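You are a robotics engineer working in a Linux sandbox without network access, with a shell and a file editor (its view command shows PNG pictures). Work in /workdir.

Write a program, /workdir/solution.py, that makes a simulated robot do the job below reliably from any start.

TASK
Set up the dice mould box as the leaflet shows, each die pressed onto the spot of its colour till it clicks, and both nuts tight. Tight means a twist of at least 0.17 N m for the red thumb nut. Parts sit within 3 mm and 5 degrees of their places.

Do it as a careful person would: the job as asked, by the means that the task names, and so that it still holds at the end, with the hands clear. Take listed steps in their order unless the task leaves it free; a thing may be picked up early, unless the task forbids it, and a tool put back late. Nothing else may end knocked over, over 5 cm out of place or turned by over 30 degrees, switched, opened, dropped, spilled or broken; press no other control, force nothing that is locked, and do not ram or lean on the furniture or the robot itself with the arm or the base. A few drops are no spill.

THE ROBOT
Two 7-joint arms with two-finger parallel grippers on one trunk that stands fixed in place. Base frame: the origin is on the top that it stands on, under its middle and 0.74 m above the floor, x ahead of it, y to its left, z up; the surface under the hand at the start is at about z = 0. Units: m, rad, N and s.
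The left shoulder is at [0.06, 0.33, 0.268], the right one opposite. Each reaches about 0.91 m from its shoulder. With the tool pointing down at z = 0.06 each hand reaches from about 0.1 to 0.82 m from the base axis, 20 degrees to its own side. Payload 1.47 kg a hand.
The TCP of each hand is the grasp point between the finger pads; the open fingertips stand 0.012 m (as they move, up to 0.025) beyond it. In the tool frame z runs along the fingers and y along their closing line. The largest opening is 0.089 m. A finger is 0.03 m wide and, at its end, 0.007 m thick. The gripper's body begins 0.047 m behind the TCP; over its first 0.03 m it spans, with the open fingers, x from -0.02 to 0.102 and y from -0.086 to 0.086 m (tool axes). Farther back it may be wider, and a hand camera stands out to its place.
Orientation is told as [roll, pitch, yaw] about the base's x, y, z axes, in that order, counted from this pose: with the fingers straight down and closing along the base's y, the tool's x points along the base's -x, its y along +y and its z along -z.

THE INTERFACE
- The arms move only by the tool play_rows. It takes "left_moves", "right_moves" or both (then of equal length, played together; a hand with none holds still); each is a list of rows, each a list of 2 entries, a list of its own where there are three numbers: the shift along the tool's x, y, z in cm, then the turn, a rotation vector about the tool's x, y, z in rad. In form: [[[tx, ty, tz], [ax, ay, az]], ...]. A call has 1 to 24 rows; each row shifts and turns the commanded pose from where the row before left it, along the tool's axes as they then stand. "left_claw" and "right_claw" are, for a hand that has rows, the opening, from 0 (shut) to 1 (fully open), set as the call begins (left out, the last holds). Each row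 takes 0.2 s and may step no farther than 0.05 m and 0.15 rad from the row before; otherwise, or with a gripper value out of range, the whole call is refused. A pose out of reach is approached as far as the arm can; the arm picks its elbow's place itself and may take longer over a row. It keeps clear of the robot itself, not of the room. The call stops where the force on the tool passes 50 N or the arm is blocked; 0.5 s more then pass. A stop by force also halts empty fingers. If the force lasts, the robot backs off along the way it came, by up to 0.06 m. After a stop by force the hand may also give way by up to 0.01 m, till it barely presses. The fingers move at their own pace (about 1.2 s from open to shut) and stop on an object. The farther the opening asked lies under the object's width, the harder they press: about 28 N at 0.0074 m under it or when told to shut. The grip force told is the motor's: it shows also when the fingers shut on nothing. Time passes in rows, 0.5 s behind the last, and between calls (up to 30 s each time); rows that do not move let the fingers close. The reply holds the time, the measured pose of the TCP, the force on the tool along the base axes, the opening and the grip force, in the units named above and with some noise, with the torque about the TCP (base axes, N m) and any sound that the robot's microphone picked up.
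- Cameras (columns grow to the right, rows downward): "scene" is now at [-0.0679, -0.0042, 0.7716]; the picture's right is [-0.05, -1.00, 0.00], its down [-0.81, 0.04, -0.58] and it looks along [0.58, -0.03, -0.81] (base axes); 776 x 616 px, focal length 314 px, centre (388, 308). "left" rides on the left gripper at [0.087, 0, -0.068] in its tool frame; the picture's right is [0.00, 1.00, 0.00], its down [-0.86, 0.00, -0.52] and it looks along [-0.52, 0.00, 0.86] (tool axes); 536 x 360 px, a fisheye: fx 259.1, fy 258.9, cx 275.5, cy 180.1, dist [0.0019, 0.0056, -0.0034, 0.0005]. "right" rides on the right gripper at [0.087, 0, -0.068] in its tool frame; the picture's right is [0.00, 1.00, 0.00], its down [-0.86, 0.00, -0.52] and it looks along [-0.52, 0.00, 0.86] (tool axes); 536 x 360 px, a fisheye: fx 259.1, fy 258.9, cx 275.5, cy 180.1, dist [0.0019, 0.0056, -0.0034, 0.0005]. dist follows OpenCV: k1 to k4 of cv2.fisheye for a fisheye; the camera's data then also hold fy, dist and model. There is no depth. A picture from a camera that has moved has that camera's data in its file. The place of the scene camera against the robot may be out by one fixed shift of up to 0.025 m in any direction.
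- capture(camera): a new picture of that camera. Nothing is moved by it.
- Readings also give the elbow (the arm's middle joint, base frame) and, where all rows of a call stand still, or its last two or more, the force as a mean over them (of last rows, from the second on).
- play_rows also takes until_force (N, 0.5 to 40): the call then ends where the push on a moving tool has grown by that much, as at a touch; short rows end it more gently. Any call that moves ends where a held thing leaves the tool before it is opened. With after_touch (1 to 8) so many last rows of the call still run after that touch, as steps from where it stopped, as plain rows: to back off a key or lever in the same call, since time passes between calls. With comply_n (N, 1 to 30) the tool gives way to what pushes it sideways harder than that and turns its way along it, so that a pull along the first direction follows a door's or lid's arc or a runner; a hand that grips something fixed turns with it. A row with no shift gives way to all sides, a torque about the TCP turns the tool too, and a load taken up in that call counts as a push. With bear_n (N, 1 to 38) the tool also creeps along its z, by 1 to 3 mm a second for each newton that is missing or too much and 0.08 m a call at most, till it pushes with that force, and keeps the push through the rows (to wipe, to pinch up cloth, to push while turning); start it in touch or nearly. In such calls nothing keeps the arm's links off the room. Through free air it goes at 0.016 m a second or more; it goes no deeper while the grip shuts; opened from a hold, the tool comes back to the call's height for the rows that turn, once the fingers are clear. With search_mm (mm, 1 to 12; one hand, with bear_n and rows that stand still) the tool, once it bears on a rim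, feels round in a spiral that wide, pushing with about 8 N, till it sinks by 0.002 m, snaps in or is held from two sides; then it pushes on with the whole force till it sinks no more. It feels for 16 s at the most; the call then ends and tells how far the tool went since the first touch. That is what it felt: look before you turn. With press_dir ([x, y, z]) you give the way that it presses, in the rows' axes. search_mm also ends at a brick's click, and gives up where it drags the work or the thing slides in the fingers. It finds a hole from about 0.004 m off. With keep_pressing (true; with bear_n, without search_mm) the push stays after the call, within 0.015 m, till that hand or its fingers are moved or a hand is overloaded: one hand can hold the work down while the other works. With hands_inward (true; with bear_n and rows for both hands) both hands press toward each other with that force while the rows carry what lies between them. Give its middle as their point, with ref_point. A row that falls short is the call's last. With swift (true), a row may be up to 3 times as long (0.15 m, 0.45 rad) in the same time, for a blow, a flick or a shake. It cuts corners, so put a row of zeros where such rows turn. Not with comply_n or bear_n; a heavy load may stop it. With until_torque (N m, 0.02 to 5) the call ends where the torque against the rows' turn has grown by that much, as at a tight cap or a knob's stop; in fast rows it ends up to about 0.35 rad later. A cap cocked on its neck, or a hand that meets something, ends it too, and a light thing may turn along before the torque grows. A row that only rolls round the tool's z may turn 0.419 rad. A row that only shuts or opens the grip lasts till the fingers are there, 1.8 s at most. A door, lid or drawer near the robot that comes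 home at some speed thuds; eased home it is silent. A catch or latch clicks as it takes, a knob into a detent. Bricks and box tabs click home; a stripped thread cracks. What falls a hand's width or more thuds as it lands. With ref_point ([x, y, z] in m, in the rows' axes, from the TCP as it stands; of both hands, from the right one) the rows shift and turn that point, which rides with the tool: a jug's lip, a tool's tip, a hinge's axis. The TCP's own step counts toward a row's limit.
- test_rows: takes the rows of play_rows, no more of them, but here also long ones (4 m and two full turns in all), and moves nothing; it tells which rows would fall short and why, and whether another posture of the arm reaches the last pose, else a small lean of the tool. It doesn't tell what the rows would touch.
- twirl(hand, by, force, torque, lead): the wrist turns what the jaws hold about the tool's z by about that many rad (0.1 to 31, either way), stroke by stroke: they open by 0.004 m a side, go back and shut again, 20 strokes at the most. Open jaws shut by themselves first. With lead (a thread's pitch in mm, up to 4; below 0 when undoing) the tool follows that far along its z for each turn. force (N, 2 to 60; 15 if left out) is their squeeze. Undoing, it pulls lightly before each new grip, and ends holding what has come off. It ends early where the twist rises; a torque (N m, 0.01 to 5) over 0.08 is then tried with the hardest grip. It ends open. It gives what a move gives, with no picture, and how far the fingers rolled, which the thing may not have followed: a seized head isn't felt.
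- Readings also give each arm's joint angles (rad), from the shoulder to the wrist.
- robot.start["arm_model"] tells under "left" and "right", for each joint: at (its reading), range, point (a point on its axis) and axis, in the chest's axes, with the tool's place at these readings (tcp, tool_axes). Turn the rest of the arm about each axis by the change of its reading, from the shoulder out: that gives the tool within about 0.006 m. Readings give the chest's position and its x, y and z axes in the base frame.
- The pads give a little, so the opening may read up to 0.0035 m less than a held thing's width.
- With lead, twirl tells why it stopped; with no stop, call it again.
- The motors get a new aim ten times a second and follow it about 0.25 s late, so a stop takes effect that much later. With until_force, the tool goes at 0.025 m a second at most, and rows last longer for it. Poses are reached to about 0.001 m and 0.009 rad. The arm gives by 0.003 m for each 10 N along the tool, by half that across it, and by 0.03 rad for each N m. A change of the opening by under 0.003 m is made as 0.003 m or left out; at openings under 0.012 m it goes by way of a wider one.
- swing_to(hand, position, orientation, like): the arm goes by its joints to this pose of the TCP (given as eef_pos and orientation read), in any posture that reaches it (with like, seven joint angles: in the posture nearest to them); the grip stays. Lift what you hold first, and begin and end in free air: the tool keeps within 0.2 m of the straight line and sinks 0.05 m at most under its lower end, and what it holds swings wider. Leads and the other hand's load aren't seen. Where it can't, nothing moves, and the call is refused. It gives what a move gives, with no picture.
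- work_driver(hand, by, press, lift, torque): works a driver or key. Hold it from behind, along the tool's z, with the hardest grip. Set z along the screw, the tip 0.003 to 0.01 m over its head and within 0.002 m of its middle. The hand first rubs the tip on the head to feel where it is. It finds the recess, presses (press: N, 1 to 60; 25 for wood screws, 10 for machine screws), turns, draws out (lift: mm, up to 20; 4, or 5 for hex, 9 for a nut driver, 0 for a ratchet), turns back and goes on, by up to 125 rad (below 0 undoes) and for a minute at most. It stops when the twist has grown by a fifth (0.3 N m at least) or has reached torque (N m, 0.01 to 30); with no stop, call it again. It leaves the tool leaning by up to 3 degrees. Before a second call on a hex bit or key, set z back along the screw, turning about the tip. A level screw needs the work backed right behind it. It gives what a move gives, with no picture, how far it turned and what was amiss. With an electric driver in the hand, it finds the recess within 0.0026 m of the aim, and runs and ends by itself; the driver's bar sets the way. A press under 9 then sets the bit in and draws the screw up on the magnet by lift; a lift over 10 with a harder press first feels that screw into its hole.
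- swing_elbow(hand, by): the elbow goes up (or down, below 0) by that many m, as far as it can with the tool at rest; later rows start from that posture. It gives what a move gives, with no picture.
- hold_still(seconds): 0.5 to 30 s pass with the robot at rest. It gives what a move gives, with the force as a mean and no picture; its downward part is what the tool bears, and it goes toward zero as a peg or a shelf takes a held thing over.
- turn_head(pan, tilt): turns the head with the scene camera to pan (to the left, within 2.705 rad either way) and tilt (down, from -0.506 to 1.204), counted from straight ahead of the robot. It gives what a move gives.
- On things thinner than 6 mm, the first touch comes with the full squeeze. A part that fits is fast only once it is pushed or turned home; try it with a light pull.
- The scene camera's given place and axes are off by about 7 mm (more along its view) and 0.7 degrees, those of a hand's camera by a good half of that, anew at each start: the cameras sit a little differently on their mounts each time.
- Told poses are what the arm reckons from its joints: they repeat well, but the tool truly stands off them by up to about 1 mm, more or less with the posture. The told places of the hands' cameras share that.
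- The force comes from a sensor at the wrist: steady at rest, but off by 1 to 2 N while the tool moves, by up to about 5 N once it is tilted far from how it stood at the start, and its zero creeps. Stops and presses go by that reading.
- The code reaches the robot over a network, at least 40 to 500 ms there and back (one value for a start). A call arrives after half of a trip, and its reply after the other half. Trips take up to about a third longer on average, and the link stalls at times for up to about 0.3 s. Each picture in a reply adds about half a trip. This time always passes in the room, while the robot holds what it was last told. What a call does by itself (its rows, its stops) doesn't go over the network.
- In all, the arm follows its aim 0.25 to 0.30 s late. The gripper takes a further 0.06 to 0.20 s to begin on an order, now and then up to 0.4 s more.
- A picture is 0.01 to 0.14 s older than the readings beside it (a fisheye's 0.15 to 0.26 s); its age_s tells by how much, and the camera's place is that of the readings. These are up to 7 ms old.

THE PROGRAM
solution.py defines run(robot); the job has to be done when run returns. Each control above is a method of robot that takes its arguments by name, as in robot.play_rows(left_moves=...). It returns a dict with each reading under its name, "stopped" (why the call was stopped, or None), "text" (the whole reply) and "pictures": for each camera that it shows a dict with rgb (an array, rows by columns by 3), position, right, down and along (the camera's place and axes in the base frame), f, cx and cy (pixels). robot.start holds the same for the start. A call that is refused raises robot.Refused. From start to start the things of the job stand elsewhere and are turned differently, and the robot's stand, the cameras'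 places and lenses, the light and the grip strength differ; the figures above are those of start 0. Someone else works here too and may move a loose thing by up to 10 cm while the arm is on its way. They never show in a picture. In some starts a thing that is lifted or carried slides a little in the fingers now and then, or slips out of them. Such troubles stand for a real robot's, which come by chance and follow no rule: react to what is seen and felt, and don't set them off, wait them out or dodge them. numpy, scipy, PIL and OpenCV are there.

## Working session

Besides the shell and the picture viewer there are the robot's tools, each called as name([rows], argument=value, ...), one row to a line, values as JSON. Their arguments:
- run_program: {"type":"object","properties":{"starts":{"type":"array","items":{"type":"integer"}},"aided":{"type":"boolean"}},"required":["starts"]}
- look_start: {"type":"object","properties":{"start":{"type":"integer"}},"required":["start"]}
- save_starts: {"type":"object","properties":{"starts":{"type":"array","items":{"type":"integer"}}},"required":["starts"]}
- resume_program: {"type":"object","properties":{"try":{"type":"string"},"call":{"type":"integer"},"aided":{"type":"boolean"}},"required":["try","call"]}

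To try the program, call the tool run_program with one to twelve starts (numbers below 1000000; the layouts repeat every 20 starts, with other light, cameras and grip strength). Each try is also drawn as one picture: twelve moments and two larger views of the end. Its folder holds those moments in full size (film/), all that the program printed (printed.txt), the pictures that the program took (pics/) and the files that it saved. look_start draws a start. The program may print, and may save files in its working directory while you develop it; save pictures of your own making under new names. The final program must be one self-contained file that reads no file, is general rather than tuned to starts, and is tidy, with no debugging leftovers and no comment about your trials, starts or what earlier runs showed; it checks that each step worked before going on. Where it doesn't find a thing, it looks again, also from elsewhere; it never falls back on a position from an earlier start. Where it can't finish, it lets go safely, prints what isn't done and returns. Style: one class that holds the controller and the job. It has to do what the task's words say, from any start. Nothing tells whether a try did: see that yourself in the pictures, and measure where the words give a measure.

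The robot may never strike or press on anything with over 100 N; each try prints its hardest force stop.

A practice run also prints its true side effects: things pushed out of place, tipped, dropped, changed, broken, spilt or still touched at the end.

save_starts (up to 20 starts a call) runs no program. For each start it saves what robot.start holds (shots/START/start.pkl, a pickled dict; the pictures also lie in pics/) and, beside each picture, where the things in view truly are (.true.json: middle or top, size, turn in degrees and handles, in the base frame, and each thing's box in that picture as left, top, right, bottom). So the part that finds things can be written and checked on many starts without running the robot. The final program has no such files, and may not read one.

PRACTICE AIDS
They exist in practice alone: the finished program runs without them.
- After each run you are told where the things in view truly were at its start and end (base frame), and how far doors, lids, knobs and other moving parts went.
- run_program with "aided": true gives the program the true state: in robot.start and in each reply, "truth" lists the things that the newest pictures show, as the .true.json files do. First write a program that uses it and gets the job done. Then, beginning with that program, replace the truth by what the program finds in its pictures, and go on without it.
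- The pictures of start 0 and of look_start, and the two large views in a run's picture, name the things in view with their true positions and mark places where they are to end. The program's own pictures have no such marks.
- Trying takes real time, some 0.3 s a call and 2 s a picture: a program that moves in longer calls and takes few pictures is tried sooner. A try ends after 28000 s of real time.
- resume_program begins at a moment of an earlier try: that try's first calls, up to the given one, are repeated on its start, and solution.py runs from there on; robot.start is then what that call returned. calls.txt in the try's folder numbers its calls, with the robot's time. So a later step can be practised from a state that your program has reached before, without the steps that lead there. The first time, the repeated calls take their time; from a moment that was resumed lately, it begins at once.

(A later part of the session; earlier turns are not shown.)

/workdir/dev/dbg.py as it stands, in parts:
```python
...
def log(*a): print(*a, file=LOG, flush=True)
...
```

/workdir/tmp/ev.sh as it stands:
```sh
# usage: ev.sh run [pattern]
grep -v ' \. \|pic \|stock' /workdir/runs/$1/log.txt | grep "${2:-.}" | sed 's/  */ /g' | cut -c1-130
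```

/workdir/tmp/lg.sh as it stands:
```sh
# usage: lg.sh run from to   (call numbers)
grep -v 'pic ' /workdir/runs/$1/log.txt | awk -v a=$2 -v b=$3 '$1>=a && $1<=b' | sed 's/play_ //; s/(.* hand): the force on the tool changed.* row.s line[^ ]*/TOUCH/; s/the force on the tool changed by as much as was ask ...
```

run_program(starts=[40,54,56,46,48,78], aided=true)

```text
start 40: the program ran to its end; ended at 1891 s after 1025 calls; force stops 0; side effects: none; picture: runs/029_start40/film.png
truly, at the start (base frame, m): mould base middle [0.526, 0.01, 0.044], turned -150.0 degrees; grooved post middle [0.364, 0.166, 0.029], turned 78.0 degrees; grooved post middle [0.596, 0.255, 0.029], turned -12.0 degrees; grooved post middle [0.338, 0.214, 0.029], turned 29.0 degrees; grooved post middle [0.541, 0.184, 0.029], turned -93.0 degrees; long acrylic wall middle [0.433, 0.275, 0.03], turned 89.0 degrees; long acrylic wall middle [0.489, 0.274, 0.03], turned 89.0 degrees; short acrylic wall middle [0.436, 0.41, 0.03], turned 89.0 degrees; short acrylic wall middle [0.492, 0.409, 0.03], turned 89.0 degrees; clamp frame middle [0.435, -0.3, 0.005], turned 88.0 degrees; red four-sided die middle [0.336, -0.128, 0.006], turned 6.0 degrees; orange six-sided die middle [0.613, -0.339, 0.01], turned -174.0 degrees; yellow eight-sided die middle [0.528, -0.232, 0.009], turned 177.0 degrees; green ten-sided die middle [0.664, -0.368, 0.01], turned -130.0 degrees; pink percentile die middle [0.552, -0.325, 0.01], turned -15.0 degrees; blue twelve-sided die middle [0.566, -0.173, 0.01], turned 177.0 degrees
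truly, at the end (base frame, m): mould base middle [0.516, 0.007, 0.044], turned -149.0 degrees; grooved post middle [0.475, -0.07, 0.036], turned 31.0 degrees; grooved post middle [0.604, 0.007, 0.035], turned -59.0 degrees; grooved post middle [0.558, 0.084, 0.035], turned 30.0 degrees; grooved post middle [0.429, 0.008, 0.035], turned -149.0 degrees; long acrylic wall middle [0.493, 0.046, 0.039], turned 31.0 degrees; long acrylic wall middle [0.54, -0.031, 0.039], turned -149.0 degrees; short acrylic wall middle [0.581, 0.044, 0.039], turned 121.0 degrees; short acrylic wall middle [0.452, -0.032, 0.039], turned -59.0 degrees; clamp frame middle [0.516, 0.008, 0.069], turned -149.0 degrees; red four-sided die middle [0.567, 0.018, 0.03], turned -21.0 degrees; orange six-sided die middle [0.539, 0.0, 0.035], turned 164.0 degrees; yellow eight-sided die middle [0.512, -0.016, 0.033], turned -33.0 degrees; green ten-sided die middle [0.484, -0.032, 0.033], turned -98.0 degrees; pink percentile die middle [0.538, 0.039, 0.033], turned -102.0 degrees; blue twelve-sided die middle [0.508, 0.021, 0.033], turned 156.0 degrees
Setback: stopped in row 2 (left hand): the held thing left the tool; the commanded pose is now the measured one
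Setback: stopped in row 3 (left hand): the held thing left the tool; the commanded pose is now the measured one
Setback: the purple part is not where it was
Setback: stopped in row 5 (left hand): the held thing left the tool; the commanded pose is now the measured one
Setback: stopped in row 3 (left hand): the held thing left the tool; the commanded pose is now the measured one
Done.
t=1890 calls=1025 pics=121 cpu=81 mem=381

start 54: the program ran to its end; ended at 1535 s after 830 calls; force stops 0; side effects: none; picture: runs/029_start54/film.png
truly, at the start (base frame, m): mould base middle [0.495, 0.087, 0.044], turned -120.0 degrees; grooved post middle [0.649, 0.404, 0.029], turned -160.0 degrees; grooved post middle [0.394, 0.272, 0.029], turned 149.0 degrees; grooved post middle [0.609, 0.261, 0.029], turned 52.0 degrees; grooved post middle [0.338, 0.36, 0.029], turned 179.0 degrees; long acrylic wall middle [0.452, 0.35, 0.03], turned 90.0 degrees; long acrylic wall middle [0.508, 0.35, 0.03], turned 90.0 degrees; short acrylic wall middle [0.452, 0.485, 0.03], turned 90.0 degrees; short acrylic wall middle [0.508, 0.485, 0.03], turned 90.0 degrees; clamp frame middle [0.43, -0.19, 0.005], turned 90.0 degrees; red four-sided die middle [0.548, -0.368, 0.006], turned -43.0 degrees; orange six-sided die middle [0.653, -0.024, 0.01], turned 10.0 degrees; yellow eight-sided die middle [0.54, -0.099, 0.009], turned 29.0 degrees; green ten-sided die middle [0.621, -0.203, 0.01], turned 172.0 degrees; pink percentile die middle [0.646, 0.061, 0.01], turned 107.0 degrees; blue twelve-sided die middle [0.348, -0.129, 0.01], turned -179.0 degrees
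truly, at the end (base frame, m): mould base middle [0.488, 0.088, 0.044], turned -121.0 degrees; grooved post middle [0.488, 0.175, 0.036], turned 149.0 degrees; grooved post middle [0.488, 0.0, 0.035], turned 149.0 degrees; grooved post middle [0.411, 0.047, 0.036], turned 59.0 degrees; grooved post middle [0.565, 0.129, 0.035], turned 149.0 degrees; long acrylic wall middle [0.45, 0.111, 0.039], turned 59.0 degrees; long acrylic wall middle [0.527, 0.064, 0.039], turned -121.0 degrees; short acrylic wall middle [0.45, 0.023, 0.039], turned -31.0 degrees; short acrylic wall middle [0.527, 0.151, 0.039], turned 149.0 degrees; clamp frame middle [0.488, 0.088, 0.069], turned -121.0 degrees; red four-sided die middle [0.527, 0.119, 0.03], turned 66.0 degrees; orange six-sided die middle [0.512, 0.092, 0.035], turned 87.0 degrees; yellow eight-sided die middle [0.495, 0.065, 0.033], turned 174.0 degrees; green ten-sided die middle [0.479, 0.037, 0.033], turned -97.0 degrees; pink percentile die middle [0.492, 0.125, 0.033], turned -68.0 degrees; blue twelve-sided die middle [0.474, 0.096, 0.033], turned -177.0 degrees
Done.
t=1535 calls=830 pics=87 cpu=59 mem=376

start 56: the program ran to its end; ended at 1766 s after 901 calls; force stops 0; side effects: none; picture: runs/029_start56/film.png
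truly, at the start (base frame, m): mould base middle [0.529, -0.044, 0.044], turned -7.0 degrees; grooved post middle [0.404, 0.154, 0.029], turned -103.0 degrees; grooved post middle [0.322, 0.041, 0.029], turned 42.0 degrees; grooved post middle [0.579, 0.312, 0.029], turned 15.0 degrees; grooved post middle [0.362, 0.307, 0.029], turned 31.0 degrees; long acrylic wall middle [0.452, 0.2, 0.03], turned 90.0 degrees; long acrylic wall middle [0.508, 0.2, 0.03], turned 90.0 degrees; short acrylic wall middle [0.452, 0.335, 0.03], turned 90.0 degrees; short acrylic wall middle [0.508, 0.335, 0.03], turned 90.0 degrees; clamp frame middle [0.45, -0.273, 0.005], turned 96.0 degrees; red four-sided die middle [0.479, -0.434, 0.006], turned 179.0 degrees; orange six-sided die middle [0.603, -0.352, 0.01], turned 54.0 degrees; yellow eight-sided die middle [0.658, -0.377, 0.009], turned -165.0 degrees; green ten-sided die middle [0.582, -0.169, 0.01], turned -7.0 degrees; pink percentile die middle [0.614, -0.489, 0.01], turned 144.0 degrees; blue twelve-sided die middle [0.335, -0.107, 0.01], turned 118.0 degrees
truly, at the end (base frame, m): mould base middle [0.527, -0.043, 0.044], turned -6.0 degrees; grooved post middle [0.597, -0.096, 0.035], turned -6.0 degrees; grooved post middle [0.607, -0.007, 0.036], turned -6.0 degrees; grooved post middle [0.458, 0.01, 0.035], turned -6.0 degrees; grooved post middle [0.448, -0.08, 0.035], turned -6.0 degrees; long acrylic wall middle [0.533, 0.002, 0.039], turned 173.0 degrees; long acrylic wall middle [0.523, -0.088, 0.039], turned 174.0 degrees; short acrylic wall middle [0.453, -0.035, 0.039], turned 84.0 degrees; short acrylic wall middle [0.602, -0.051, 0.039], turned 83.0 degrees; clamp frame middle [0.527, -0.043,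 0.069], turned 173.0 degrees; red four-sided die middle [0.48, -0.019, 0.03], turned 1.0 degrees; orange six-sided die middle [0.513, -0.023, 0.035], turned 125.0 degrees; yellow eight-sided die middle [0.545, -0.027, 0.033], turned -161.0 degrees; green ten-sided die middle [0.577, -0.031, 0.033], turned -167.0 degrees; pink percentile die middle [0.492, -0.055, 0.033], turned -145.0 degrees; blue twelve-sided die middle [0.525, -0.059, 0.033], turned 116.0 degrees
Setback: the fingers met something
Done.
t=1766 calls=901 pics=99 cpu=70 mem=376

start 46: the program ran to its end; ended at 2269 s after 1046 calls; force stops 0; side effects: none; picture: runs/029_start46/film.png
truly, at the start (base frame, m): mould base middle [0.499, -0.043, 0.044], turned 90.0 degrees; grooved post middle [0.615, 0.089, 0.029], turned -156.0 degrees; grooved post middle [0.596, 0.15, 0.029], turned 165.0 degrees; grooved post middle [0.652, 0.267, 0.029], turned -140.0 degrees; grooved post middle [0.598, 0.29, 0.029], turned 176.0 degrees; long acrylic wall middle [0.459, 0.221, 0.03], turned 86.0 degrees; long acrylic wall middle [0.515, 0.218, 0.03], turned 86.0 degrees; short acrylic wall middle [0.467, 0.356, 0.03], turned 86.0 degrees; short acrylic wall middle [0.523, 0.353, 0.03], turned 86.0 degrees; clamp frame middle [0.427, -0.304, 0.005], turned 91.0 degrees; red four-sided die middle [0.599, -0.199, 0.006], turned -137.0 degrees; orange six-sided die middle [0.627, -0.431, 0.01], turned 8.0 degrees; yellow eight-sided die middle [0.628, -0.254, 0.009], turned 30.0 degrees; green ten-sided die middle [0.579, -0.346, 0.01], turned -31.0 degrees; pink percentile die middle [0.543, -0.515, 0.01], turned -8.0 degrees; blue twelve-sided die middle [0.377, -0.125,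 0.01], turned 112.0 degrees
truly, at the end (base frame, m): mould base middle [0.477, -0.044, 0.044], turned 88.0 degrees; grooved post middle [0.435, 0.032, 0.035], turned -92.0 degrees; grooved post middle [0.525, 0.028, 0.036], turned 178.0 degrees; grooved post middle [0.519, -0.121, 0.035], turned -93.0 degrees; grooved post middle [0.429, -0.117, 0.035], turned 88.0 degrees; long acrylic wall middle [0.522, -0.046, 0.039], turned 87.0 degrees; long acrylic wall middle [0.432, -0.043, 0.039], turned 88.0 degrees; short acrylic wall middle [0.473, -0.12, 0.039], turned -2.0 degrees; short acrylic wall middle [0.481, 0.03, 0.039], turned 178.0 degrees; clamp frame middle [0.477, -0.044, 0.069], turned -93.0 degrees; red four-sided die middle [0.458, -0.092, 0.03], turned -144.0 degrees; orange six-sided die middle [0.458, -0.06, 0.035], turned 116.0 degrees; yellow eight-sided die middle [0.459, -0.028, 0.033], turned -156.0 degrees; green ten-sided die middle [0.461, 0.004, 0.033], turned -102.0 degrees; pink percentile die middle [0.491, -0.079, 0.033], turned -119.0 degrees; blue twelve-sided die middle [0.493, -0.045, 0.033], turned 145.0 degrees
Setback: a nut is not on its rod
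Done.
t=2269 calls=1046 pics=116 cpu=81 mem=377

start 48: the program ran to its end; ended at 1595 s after 892 calls; force stops 0; side effects: none; picture: runs/029_start48/film.png
truly, at the start (base frame, m): mould base middle [0.438, 0.021, 0.044], turned 176.0 degrees; grooved post middle [0.261, 0.4, 0.029], turned -171.0 degrees; grooved post middle [0.6, 0.56, 0.029], turned -173.0 degrees; grooved post middle [0.355, 0.185, 0.029], turned -159.0 degrees; grooved post middle [0.646, 0.492, 0.029], turned -59.0 degrees; long acrylic wall middle [0.45, 0.323, 0.03], turned 109.0 degrees; long acrylic wall middle [0.503, 0.342, 0.03], turned 109.0 degrees; short acrylic wall middle [0.406, 0.451, 0.03], turned 109.0 degrees; short acrylic wall middle [0.459, 0.469, 0.03], turned 109.0 degrees; clamp frame middle [0.404, -0.22, 0.005], turned 102.0 degrees; red four-sided die middle [0.52, -0.134, 0.006], turned -140.0 degrees; orange six-sided die middle [0.516, 0.134, 0.01], turned -91.0 degrees; yellow eight-sided die middle [0.558, -0.393, 0.009], turned 179.0 degrees; green ten-sided die middle [0.574, -0.128, 0.01], turned -3.0 degrees; pink percentile die middle [0.652, -0.172, 0.01], turned -89.0 degrees; blue twelve-sided die middle [0.608, -0.005, 0.01], turned 153.0 degrees
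truly, at the end (base frame, m): mould base middle [0.434, 0.023, 0.044], turned 174.0 degrees; grooved post middle [0.514, 0.061, 0.036], turned 84.0 degrees; grooved post middle [0.505, -0.029, 0.035], turned -96.0 degrees; grooved post middle [0.356, -0.015, 0.035], turned 85.0 degrees; grooved post middle [0.364, 0.075, 0.036], turned -6.0 degrees; long acrylic wall middle [0.43, -0.022, 0.039], turned 175.0 degrees; long acrylic wall middle [0.439, 0.068, 0.039], turned 174.0 degrees; short acrylic wall middle [0.359, 0.029, 0.039], turned 85.0 degrees; short acrylic wall middle [0.509, 0.015, 0.039], turned 84.0 degrees; clamp frame middle [0.435, 0.023, 0.069], turned -6.0 degrees; red four-sided die middle [0.482, 0.0, 0.03], turned -118.0 degrees; orange six-sided die middle [0.449, 0.003, 0.035], turned 7.0 degrees; yellow eight-sided die middle [0.417, 0.006, 0.033], turned -70.0 degrees; green ten-sided die middle [0.385, 0.01, 0.033], turned -163.0 degrees; pink percentile die middle [0.47, 0.035, 0.033], turned -136.0 degrees; blue twelve-sided die middle [0.436, 0.039, 0.033], turned 59.0 degrees
Setback: the fingers met something
Done.
t=1595 calls=892 pics=97 cpu=62 mem=374

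start 78: the program ran to its end; ended at 1829 s after 1078 calls; force stops 0; side effects: none; picture: runs/029_start78/film.png
truly, at the start (base frame, m): mould base middle [0.479, 0.205, 0.044], turned 157.0 degrees; grooved post middle [0.331, -0.017, 0.029], turned 85.0 degrees; grooved post middle [0.806, 0.388, 0.029], turned -164.0 degrees; grooved post middle [0.757, 0.396, 0.029], turned -40.0 degrees; grooved post middle [0.582, 0.602, 0.029], turned 45.0 degrees; long acrylic wall middle [0.602, 0.449, 0.03], turned 38.0 degrees; long acrylic wall middle [0.637, 0.405, 0.03], turned 38.0 degrees; short acrylic wall middle [0.708, 0.533, 0.03], turned 38.0 degrees; short acrylic wall middle [0.743, 0.489, 0.03], turned 38.0 degrees; clamp frame middle [0.231, 0.076, 0.005], turned 34.0 degrees; red four-sided die middle [0.149, -0.117, 0.006], turned -109.0 degrees; orange six-sided die middle [0.39, 0.376, 0.01], turned -96.0 degrees; yellow eight-sided die middle [0.292, -0.09, 0.009], turned 91.0 degrees; green ten-sided die middle [0.104, 0.233, 0.01], turned -145.0 degrees; pink percentile die middle [0.041, 0.166, 0.01], turned 110.0 degrees; blue twelve-sided die middle [0.132, -0.229, 0.01], turned 102.0 degrees
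truly, at the end (base frame, m): mould base middle [0.477, 0.202, 0.044], turned 157.0 degrees; grooved post middle [0.39, 0.189, 0.035], turned 67.0 degrees; grooved post middle [0.563, 0.215, 0.035], turned 157.0 degrees; grooved post middle [0.425, 0.272, 0.035], turned -22.0 degrees; grooved post middle [0.529, 0.132, 0.035], turned -23.0 degrees; long acrylic wall middle [0.495, 0.243, 0.039], turned -23.0 degrees; long acrylic wall middle [0.46, 0.16, 0.039], turned -23.0 degrees; short acrylic wall middle [0.546, 0.173, 0.039], turned 68.0 degrees; short acrylic wall middle [0.408, 0.23, 0.039], turned 67.0 degrees; clamp frame middle [0.477, 0.202, 0.069], turned -23.0 degrees; orange six-sided die middle [0.484, 0.179, 0.035], turned -11.0 degrees; yellow eight-sided die middle [0.455, 0.192, 0.033], turned 93.0 degrees; green ten-sided die middle [0.425, 0.204, 0.033], turned -149.0 degrees; pink percentile die middle [0.514, 0.204, 0.033], turned -124.0 degrees; blue twelve-sided die middle [0.483, 0.217, 0.033], turned 43.0 degrees; purple twenty-sided die middle [0.451, 0.23, 0.034], turned 55.0 degrees
Setback: no clear way to go
Setback: the arm was blocked short of its way
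Done.
t=1829 calls=1078 pics=114 cpu=83 mem=377
```

```bash
cd /workdir; cat > tmp/sb.sh <<'E'
# usage: sb.sh run pattern before after
n=$(grep "!! .*$2" /workdir/runs/$1/log.txt | head -1 | awk '{print $1}'); echo "== $1"; sh /workdir/tmp/lg.sh $1 $((n-${3:-10})) $((n+${4:-0})) ${5:-160}
E
sh tmp/sb.sh 029_start56 "met some" 9; sh tmp/sb.sh 029_start48 "met some" 9; sh tmp/sb.sh 029_start46 "not on its rod" 32 0;  sh tmp/sb.sh 029_start78 "no clear" 9; sh tmp/sb.sh 029_start78 "blocked" 9 3
```

```text
== 029_start56
 361 560.2 . l 2 [559.2 -62.7 122.6] F [ 0.1 -0.1 -0.6] w26.7 
 361 560.2 fill blue
 362 560.2 choose blue left False 9.3 [ 317.8 -116.8 26.8] open 34
 364 565.9 . l 20 _claw=0.38 [ 317.5 -118.1 75.5] F [ 0.3 -0.1 -0.3] w34.0 q1.2,0.4,-0.1,2.0,0.0,0.7
 366 567.1 inspect blue 0.83 [-0.4 -0.2 -0.6] truth [0.3 0.6 0.6]
 367 567.1 choose blue left False 9.6 [ 317.4 -117. 26.5] open 34
 368 569.2 . l 1 _claw=0.38 [ 317.6 -117.8 64.3] F [ 0.6 -0.2 -0.5] w34.0 
 369 572.2 . l 13 force=5 [ 318.6 -118.1 35.9] F [1.5 0. 0. ] w33.5 row 11 (left hand): TOUCH
 370 573.3 . l 2 [ 317.3 -117.3 66.4] F [ 0. -0.5 -0.4] w34.0 
 370 573.3 !! fill the fingers met something
 370 573.3 free_hands
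== 029_start48
 349 485.6 choose blue left False 6.3 [597.8 -23. 26.8] open 34
 351 491.7 . l 24 _claw=0.38 [592.4 -27. 77.7] F [-0.1 -0.6 -0.4] w33.1 q0.9,0.8,-0.4,1.4,0.3,1.0
 352 492.6 . l 1 _claw=0.38 [597.2 -22.9 76.5] F [ 0. -0.3 -0.2] w33.1 
 354 493.7 inspect blue 0.81 [ 0.5 -0.3 -0.7] truth [0.4 0.9 0.5]
 355 493.7 choose blue left False 5.4 [598.6 -23.5 26.4] open 34
 356 495.5 . l 1 _claw=0.38 [598.7 -23.8 66.3] F [0. 0. 0.] w33.1 
 357 498.1 . l 13 force=5 [599.8 -24.8 41.4] F [ 2.2 -0.9 -1.6] w32.9 row 10 (left hand): TOUCH
 358 499.1 . l 2 [598.7 -23.2 72.6] F [ 0.4 0. -0.6] w33.1 
 358 499.1 !! fill the fingers met something
 358 499.1 free_hands
== 029_start46
 797 1487.9 base True 0.77 [-2.5 0.8 0. ] 25.2
 797 1487.9 load nut 1 True 0.90 [ 0.2 0.1 -0. -0.1 -7. 0.1] truth 
 797 1487.9 lower_in left 0.008
 798 1490.7 . l 6 force=5 [ 484.9 -143.6 123.3] F [-0.1 -0.8 1. ] w25.0 
 799 1492.0 . l 1 [ 484.9 -143.7 123.6] F [ 0. -0.8 0.8] w25.0 
 800 1493.1 . l 1 [ 483.6 -143.4 122.5] F [-0.2 -1.1 0.9] w25.0 
 801 1495.3 . l 9 force=4 [ 484.6 -144.5 116.9] F [ 1.2 -2.4 0. ] w25.0 row 7 (left hand): TOUCH
 802 1510.5 . l 2 ear_n=8 ch_mm=3 [ 475.9 -144.4 109.3] F [-0.5 -1.2 8.1] w24.3 
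 803 1512.2 . l 2 force=5 [ 475.9 -144.4 109.3] F [ 2.5 -2.3 1.5] w24.3 row 2 (left hand): TOUCH
 803 1512.2 lower_in -> True
 804 1514.1 . l 1 _claw=0.35 [ 475.1 -144.3 109.3] F [ 0.3 -1.1 1.1] w30.4 
 805 1515.7 . l 3 [ 474.7 -143.7 144.8] F [ 0.3 -0.7 0.9] w30.7 
 805 1515.7 feel_top left nut 0
 806 1517.4 . l 1 _claw=0.13 [ 475.3 -145.5 130.9] F [-0.1 -0.8 1. ] w11.5 
 807 1518.5 . l 1 _claw=0.13 [ 475.3 -145.5 131.1] F [-0. -0.9 1. ] w11.5 
 808 1521.7 . l 14 force=3 [ 475.2 -145.7 119.7] F [-0.3 -1. 2.1] w11.5 row 11 (left hand): TOUCH7,0.4,1.4,-0.3,1.1
 808 1521.7 feel_top -> 0.0003328456995981416
 809 1523.0 . l 2 [ 475.2 -145.6 149.8] F [-0.5 -1.3 0.8] w11.5 
 809 1523.0 turn_nut nut 5.0
 811 1525.7 . l 6 _claw=0.45 [483.3 64.1 155.5] F [-0.1 -1.1 1.1] w39.7 
 814 1529.4 . l 2 [484.2 63.7 125.8] F [-0.4 -1.1 1.2] w39.7 
 815 1530.5 . l 1 [485. 63.6 124.7] F [-0.3 -0.9 0.9] w39.7 
 816 1532.5 . l 5 force=5 [484.4 63.4 109.8] F [-0.1 -0.9 1.2] w39.7 
 817 1597.7 . twirl l 0 by=19 force=15 orque=0.23 lead=1 [483.2 64. 104.9] F [-0.1 -0.8 0.8] w38.1 18.85 
 818 1649.6 . twirl l 0 by=13 force=15 orque=0.23 lead=1 [483. 64.2 101.1] F [-0.1 -0.4 0.8] w37.1 12.566 
 819 1651.3 . l 1 _claw=0.45 [483. 64.2 101.1] F [ 0.3 -0.6 1.2] w40.3 
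 820 1652.7 . l 2 [482.2 64.1 131.5] F [ 0.1 -0.5 1.5] w40.3 
 820 1652.7 turn_nut -> (5.000011692174985, False)
 820 1652.7 turn_nut nut 9
 822 1659.0 . l 24 [371. 359.8 260.1] F [ 0. -0.9 1.1] w40.3 q-0.8,-0.6,0.7,2.4,0.2,1.3
 823 1663.1 . l 16 [304.7 537. 339. ] F [ 0.1 -0.5 1. ] w40.3 q-1.3,-0.6,0.4,2.2,0.3,1.5
 824 1665.0 . swing l 0 [304.8 535.7 339.8] F [-0.1 -0.5 1. ] w40.3 q-0.7,-0.5,-0.0,2.2,-0.0,1.5
 825 1667.5 . swing r 0 [ 353. -201. 359.9] F [ 0.7 0.3 -0.7] w24.3 q0.4,-0.5,0.0,2.1,0.0,1.5
 827 1670.2 . r 7 _claw=0.45 [ 484.4 -144.1 155.6] F [ 1.1 0.4 -1. ] w40.3 
 829 1671.7 !! turn_nut a nut is not on its rod
 829 1671.7 free_hands
== 029_start78
 500 719.6 . r 2 [482. 217. 73.2] F [-0.8 -0.3 24.2] w9.2 snap 
 501 721.3 . r 5 [482.4 217. 74. ] F [1.1 0.9 2.1] w8.2 
 502 722.4 . r 1 _claw=0.2 [481.8 216.6 72.7] F [ 0.2 -0.1 1. ] w18.0 
 503 723.2 . r 1 [481.7 216.3 87.8] F [-0.4 -0.4 -0.3] w18.0 
 504 724.3 . r 2 [481.9 216.5 118.2] F [-0.6 0.1 -0.2] w18.0 
 504 724.3 fill pink
 506 729.9 . r 22 [ 304.5 -536.5 340. ] F [-0.1 0. -0.2] w18.0 q0.5,-0.9,-0.7,2.2,-0.6,1.7
 507 732.1 . swing r 0 [ 305.2 -535.8 340.2] F [-0.2 -0.2 0.2] w18.0 q-0.7,-0.5,-0.0,2.2,-0.0,1.5
 508 732.1 choose pink left False 11.6 [ 46.7 146.7 29.5] open 34
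 509 735.2 . swing l 0 [219.5 53.2 359.5] F [ 0.5 -0.2 0.1] w29.6 q1.1,-0.5,-0.0,2.2,-0.0,1.5
 509 735.2 !! fill no clear way to go
 509 735.2 free_hands
== 029_start78
 576 793.1 test fails right [ 70.1 167.4 75.8] top 0.35
 577 793.1 test fails right [ 70.1 167.4 75.8] top 0.35
 578 793.1 test fails right [ 70.1 167.4 75.8] top 0.35
 579 793.1 test fails right [ 70.1 167.4 75.8] top 0.38
 580 793.1 test fails right [ 70.1 167.4 75.8] top 0.36
 581 801.6 . r 12 _claw=0.61 [ 76.6 158.8 87.2] F [-0.2 -0.4 -0.1] w53.7 
 583 802.7 inspect pink 0.53 [-0.5 -0.3 0. ] truth [ 0.6 0.4 -0.3]
 584 802.7 choose pink right False 12.3 [ 52.4 167.1 28.8] open 54
 585 804.6 . r 1 _claw=0.61 [ 76.9 158.7 86.5] F [ 0. -0.3 0.1] w53.7 
 585 804.6 !! fill the arm was blocked short of its way
 585 804.6 free_hands
 586 805.5 . r 1 [ 76.8 158.6 86.6] F [-0.3 -0.3 0.1] w53.7 
 587 805.5 test fails right [ 90.3 158.7 124.8] top 0.12
```

```bash
cd /workdir; for r in 029_start56 029_start48; do grep stock runs/$r/log.txt | tr '|' '\n' | grep "blue"; done; grep "base \(True\|False\)\|ch_mm\|put_in [lr]" runs/029_start46/log.txt | sed 's/  */ /g; s/stopped in.*hand)://' | cut -c1-130 | head -70; sh tmp/ev.sh 029_start46 | awk '$1>829' | head -30;  grep -h twirl runs/02[789]*/log.txt | sed 's/.*lead=1 \[//; s/\].*//' | awk '{printf "%s ", $3}'
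```

```text
 blue [ 335 -107   10] 0.72 z0.0 
 blue [ 336 -108   10] 0.51 z0.1
 blue [607  -6  10] 0.71 z0.0 
 blue [607  -5  10] 0.71 z0.1
 104 155.2 base True 0.80 [ 0.1 -0.4 0. ] -2.7
 131 209.4 put_in left green
 135 214.7 base True 0.96 [ 0.1 -0.7 0. ] -1.9
 139 239.6 . play_ l 2 ear_n=8 ch_mm=3 [482.5 2.4 58.3] F [-1.6 0.9 7.5] w21.8 
 179 309.9 put_in left yellow
 183 316.3 base True 0.96 [-0.8 0.3 0. ] 2.6
 188 329.4 . play_ l 2 ear_n=8 ch_mm=3 [479.5 -28.4 61.7] F [-0.9 0.3 6.9] w16.6  it sank and bears again, or is held from two sid
 190 338.6 . play_ l 2 ear_n=8 ch_mm=3 [477. -25.9 62.2] F [-1.6 0.2 7.6] w16.6  it sank and bears again, or is held from two side
 230 413.0 put_in left orange
 234 418.8 base True 0.94 [-1.2 1.3 0. ] 1.0
 238 443.5 . play_ l 2 ear_n=8 ch_mm=3 [477.9 -59.1 63.2] F [-0.9 -1.7 7.8] w22.1 
 240 462.8 . play_ l 2 ear_n=8 ch_mm=3 [478.8 -58.3 62.8] F [-0.7 -0.1 7.6] w22.1 
 243 465.9 base True 0.95 [-2.4 2.2 0. ] -11.6
 255 512.8 . play_ l 2 ear_n=8 ch_mm=3 [469.1 -58.8 62.5] F [-1.4 -0. 7.1] w22.1 
 309 607.7 put_in left red
 313 614.5 base True 0.94 [-6.5 -1.7 -0. ] -11.2
 317 626.4 . play_ l 2 ear_n=8 ch_mm=3 [467.4 -89.7 66.1] F [-1.4 1.9 7. ] w17.6  it sank and bears again, or is held from two sid
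 357 695.1 put_in left purple
 361 700.2 base True 0.92 [-0.4 0.3 0. ] -1.3
 413 792.8 put_in right blue
 418 802.2 base True 0.89 [-0. 1. -0.] 5.5
 467 886.5 put_in left pink
 471 892.0 base True 0.88 [ 0.3 -1.1 0. ] -4.3
 491 924.4 put_in left post
 495 931.1 base True 0.85 [-0.7 0.1 0. ] -0.5
 499 940.8 . play_ l 2 ear_n=8 ch_mm=3 [443. 34.6 69.5] F [-1.9 0.2 6.5] w19.8  it sank and bears again, or is held from two sides
 515 965.3 put_in left post
 519 969.9 base True 0.80 [0.1 0.4 0. ] -0.9
 523 981.8 . play_ l 2 ear_n=8 ch_mm=3 [533.1 31.5 69.3] F [-1.2 0.5 7.1] w19.8  it sank and bears again, or is held from two side
 545 1017.7 put_in left post
 549 1025.3 base True 0.63 [ 0.8 -0.3 0. ] -2.9
 568 1059.9 put_in left post
 572 1066.5 base True 0.68 [-0.6 0.1 0. ] 1.2
 575 1077.5 . play_ l 2 ear_n=8 ch_mm=3 [ 532.4 -116.9 70.6] F [-1.2 -0.2 7.5] w19.8  it sank and bears again, or is held from two
 601 1118.2 put_in left long wall
 605 1124.2 base True 0.93 [-0.1 -0.3 0. ] 4.4
 637 1187.3 put_in left long wall
 641 1193.5 base True 0.94 [0.3 0.5 0. ] -0.9
 673 1254.0 put_in left short wall
 677 1261.2 base True 0.70 [-0.6 -0.2 0. ] -0.5
 706 1314.3 put_in left short wall
 710 1321.6 base True 0.69 [ 0.6 -0.1 0. ] -0.6
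 740 1379.2 put_in right frame
 745 1390.3 base True 0.29 [-0.5 1.5 -0. ] 7.3
 767 1431.7 put_in left nut
 771 1438.3 base True 0.73 [-0.3 -0.6 -0. ] -4.9
 777 1456.6 . play_ l 2 ear_n=8 ch_mm=3 [484.3 63.4 109.9] F [-0.3 -0.7 8.5] w25.0  it sank and bears again, or is held from two s
 793 1481.4 put_in left nut
 797 1487.9 base True 0.77 [-2.5 0.8 0. ] 25.2
 802 1510.5 . play_ l 2 ear_n=8 ch_mm=3 [ 475.9 -144.4 109.3] F [-0.5 -1.2 8.1] w24.3 
 878 1737.5 base True 0.76 [-5.7 1.9 0. ] -24.2
 956 1871.0 base True 0.80 [-0.9 -5.9 0. ] -7.3
 987 1943.9 put_in right nut
 991 1950.5 base True 0.63 [ 0.2 0.5 -0. ] -3.4
 995 1965.0 . play_ r 2 ear_n=8 ch_mm=3 [ 472.8 -148.6 104.4] F [ 0.7 -0.5 6.5] w24.0  it sank and bears again, or is held from tw
 834 1680.6 survey nut
 878 1737.5 base True 0.76 [-5.7 1.9 0. ] -24.2
 878 1737.5 hunt nut 
 895 1772.5 hunt -> True
 895 1772.5 fill nut
 896 1772.5 choose nut right False 13.7 [ 476.8 -143.3 104.6] open 41
 901 1785.9 inspect nut 0.47 [-0.3 0.2 -0.5] truth 
 902 1785.9 choose nut right False 13.3 [ 476.6 -143.3 104.4] open 41
 905 1794.8 meeting None cpu 0.1
 905 1794.8 set_down right
 910 1809.6 survey nut
 956 1871.0 base True 0.80 [-0.9 -5.9 0. ] -7.3
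 956 1871.0 fill nut
 957 1871.0 choose nut left False 4.1 [370.4 239.3 35.3] open 28
 962 1881.2 inspect nut 0.85 [-1. -0.6 0.2] truth 
 963 1881.2 choose nut left False 3.5 [369.4 238.6 35.5] open 28
 966 1889.8 meeting ('6.5', array([340. , 178.6, 170.3]), array([ 0., -1., -0.])) cpu 11.2
 966 1889.8 hand_over left 
 971 1911.9 load nut 1 True 0.44 [ 0.9 0. 0. -0. 0.2 -0. ] truth 
 978 1925.1 load nut 2 True 0.39 [ 0.7 -0.2 -1. 0.7 0.7 -0.1]|0.39 [ 0.6 -0.2 -1. 1.1 5.7 -0.1]|0.31 [ 5.3 -0.1 -3.3 0.6 165.3 0.3
 987 1943.9 put_in right nut
 991 1950.5 base True 0.63 [ 0.2 0.5 -0. ] -3.4
 991 1950.5 load nut 1 True 0.44 [-1.7 -0. -0. 0. -0.4 0. ] truth 
 991 1950.5 lower_in right 0.008
 996 1966.3 lower_in -> True
 998 1969.5 feel_top right nut 0
1001 1975.6 feel_top -> -0.00016715430040185886
1002 1977.2 turn_nut nut 9
1014 2155.3 turn_nut -> (6.3028540563252395, True)
1014 2155.3 turn_nut nut 9
107.6 105.8 106.8 104.8 104.1 103.8 104. 106.9 104.9 107.2 106. 105.3 104.2 103.3 107. 105. 108.3 106.5 105.4 103.6 103.6 108.3 105.3 106.4 103.8 103.3 104. 103.9 106.1 103.2 106.7 104.9 104.2 104.2 103.1 105.4 103.3 107.8 105.2 105.2 105.1 103.8 107.5 106.4 106.9 104.8 103.7 104.4 104.4 106.6 105. 106.6 103.3 102.8 104.8 103.9 107.8 104.8 106.2 104. 103. 103.4 104. 106.9 105.8 108.3 106.2 105.8 104.2 104.1 104.9 101.1 108.2 105.5 104.1 103.4 104. 107.4 104.2 107.7 105.2 104.8 104.7 104.2 107.1 105.6 108.1 106.2 106. 103.6 103.6 107.8 105.2 106.9 104.1 103.1 104.9 103.5 103.7 103.6 107.2 104.4 107.9 105. 104.7 104.8 103.7 
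```

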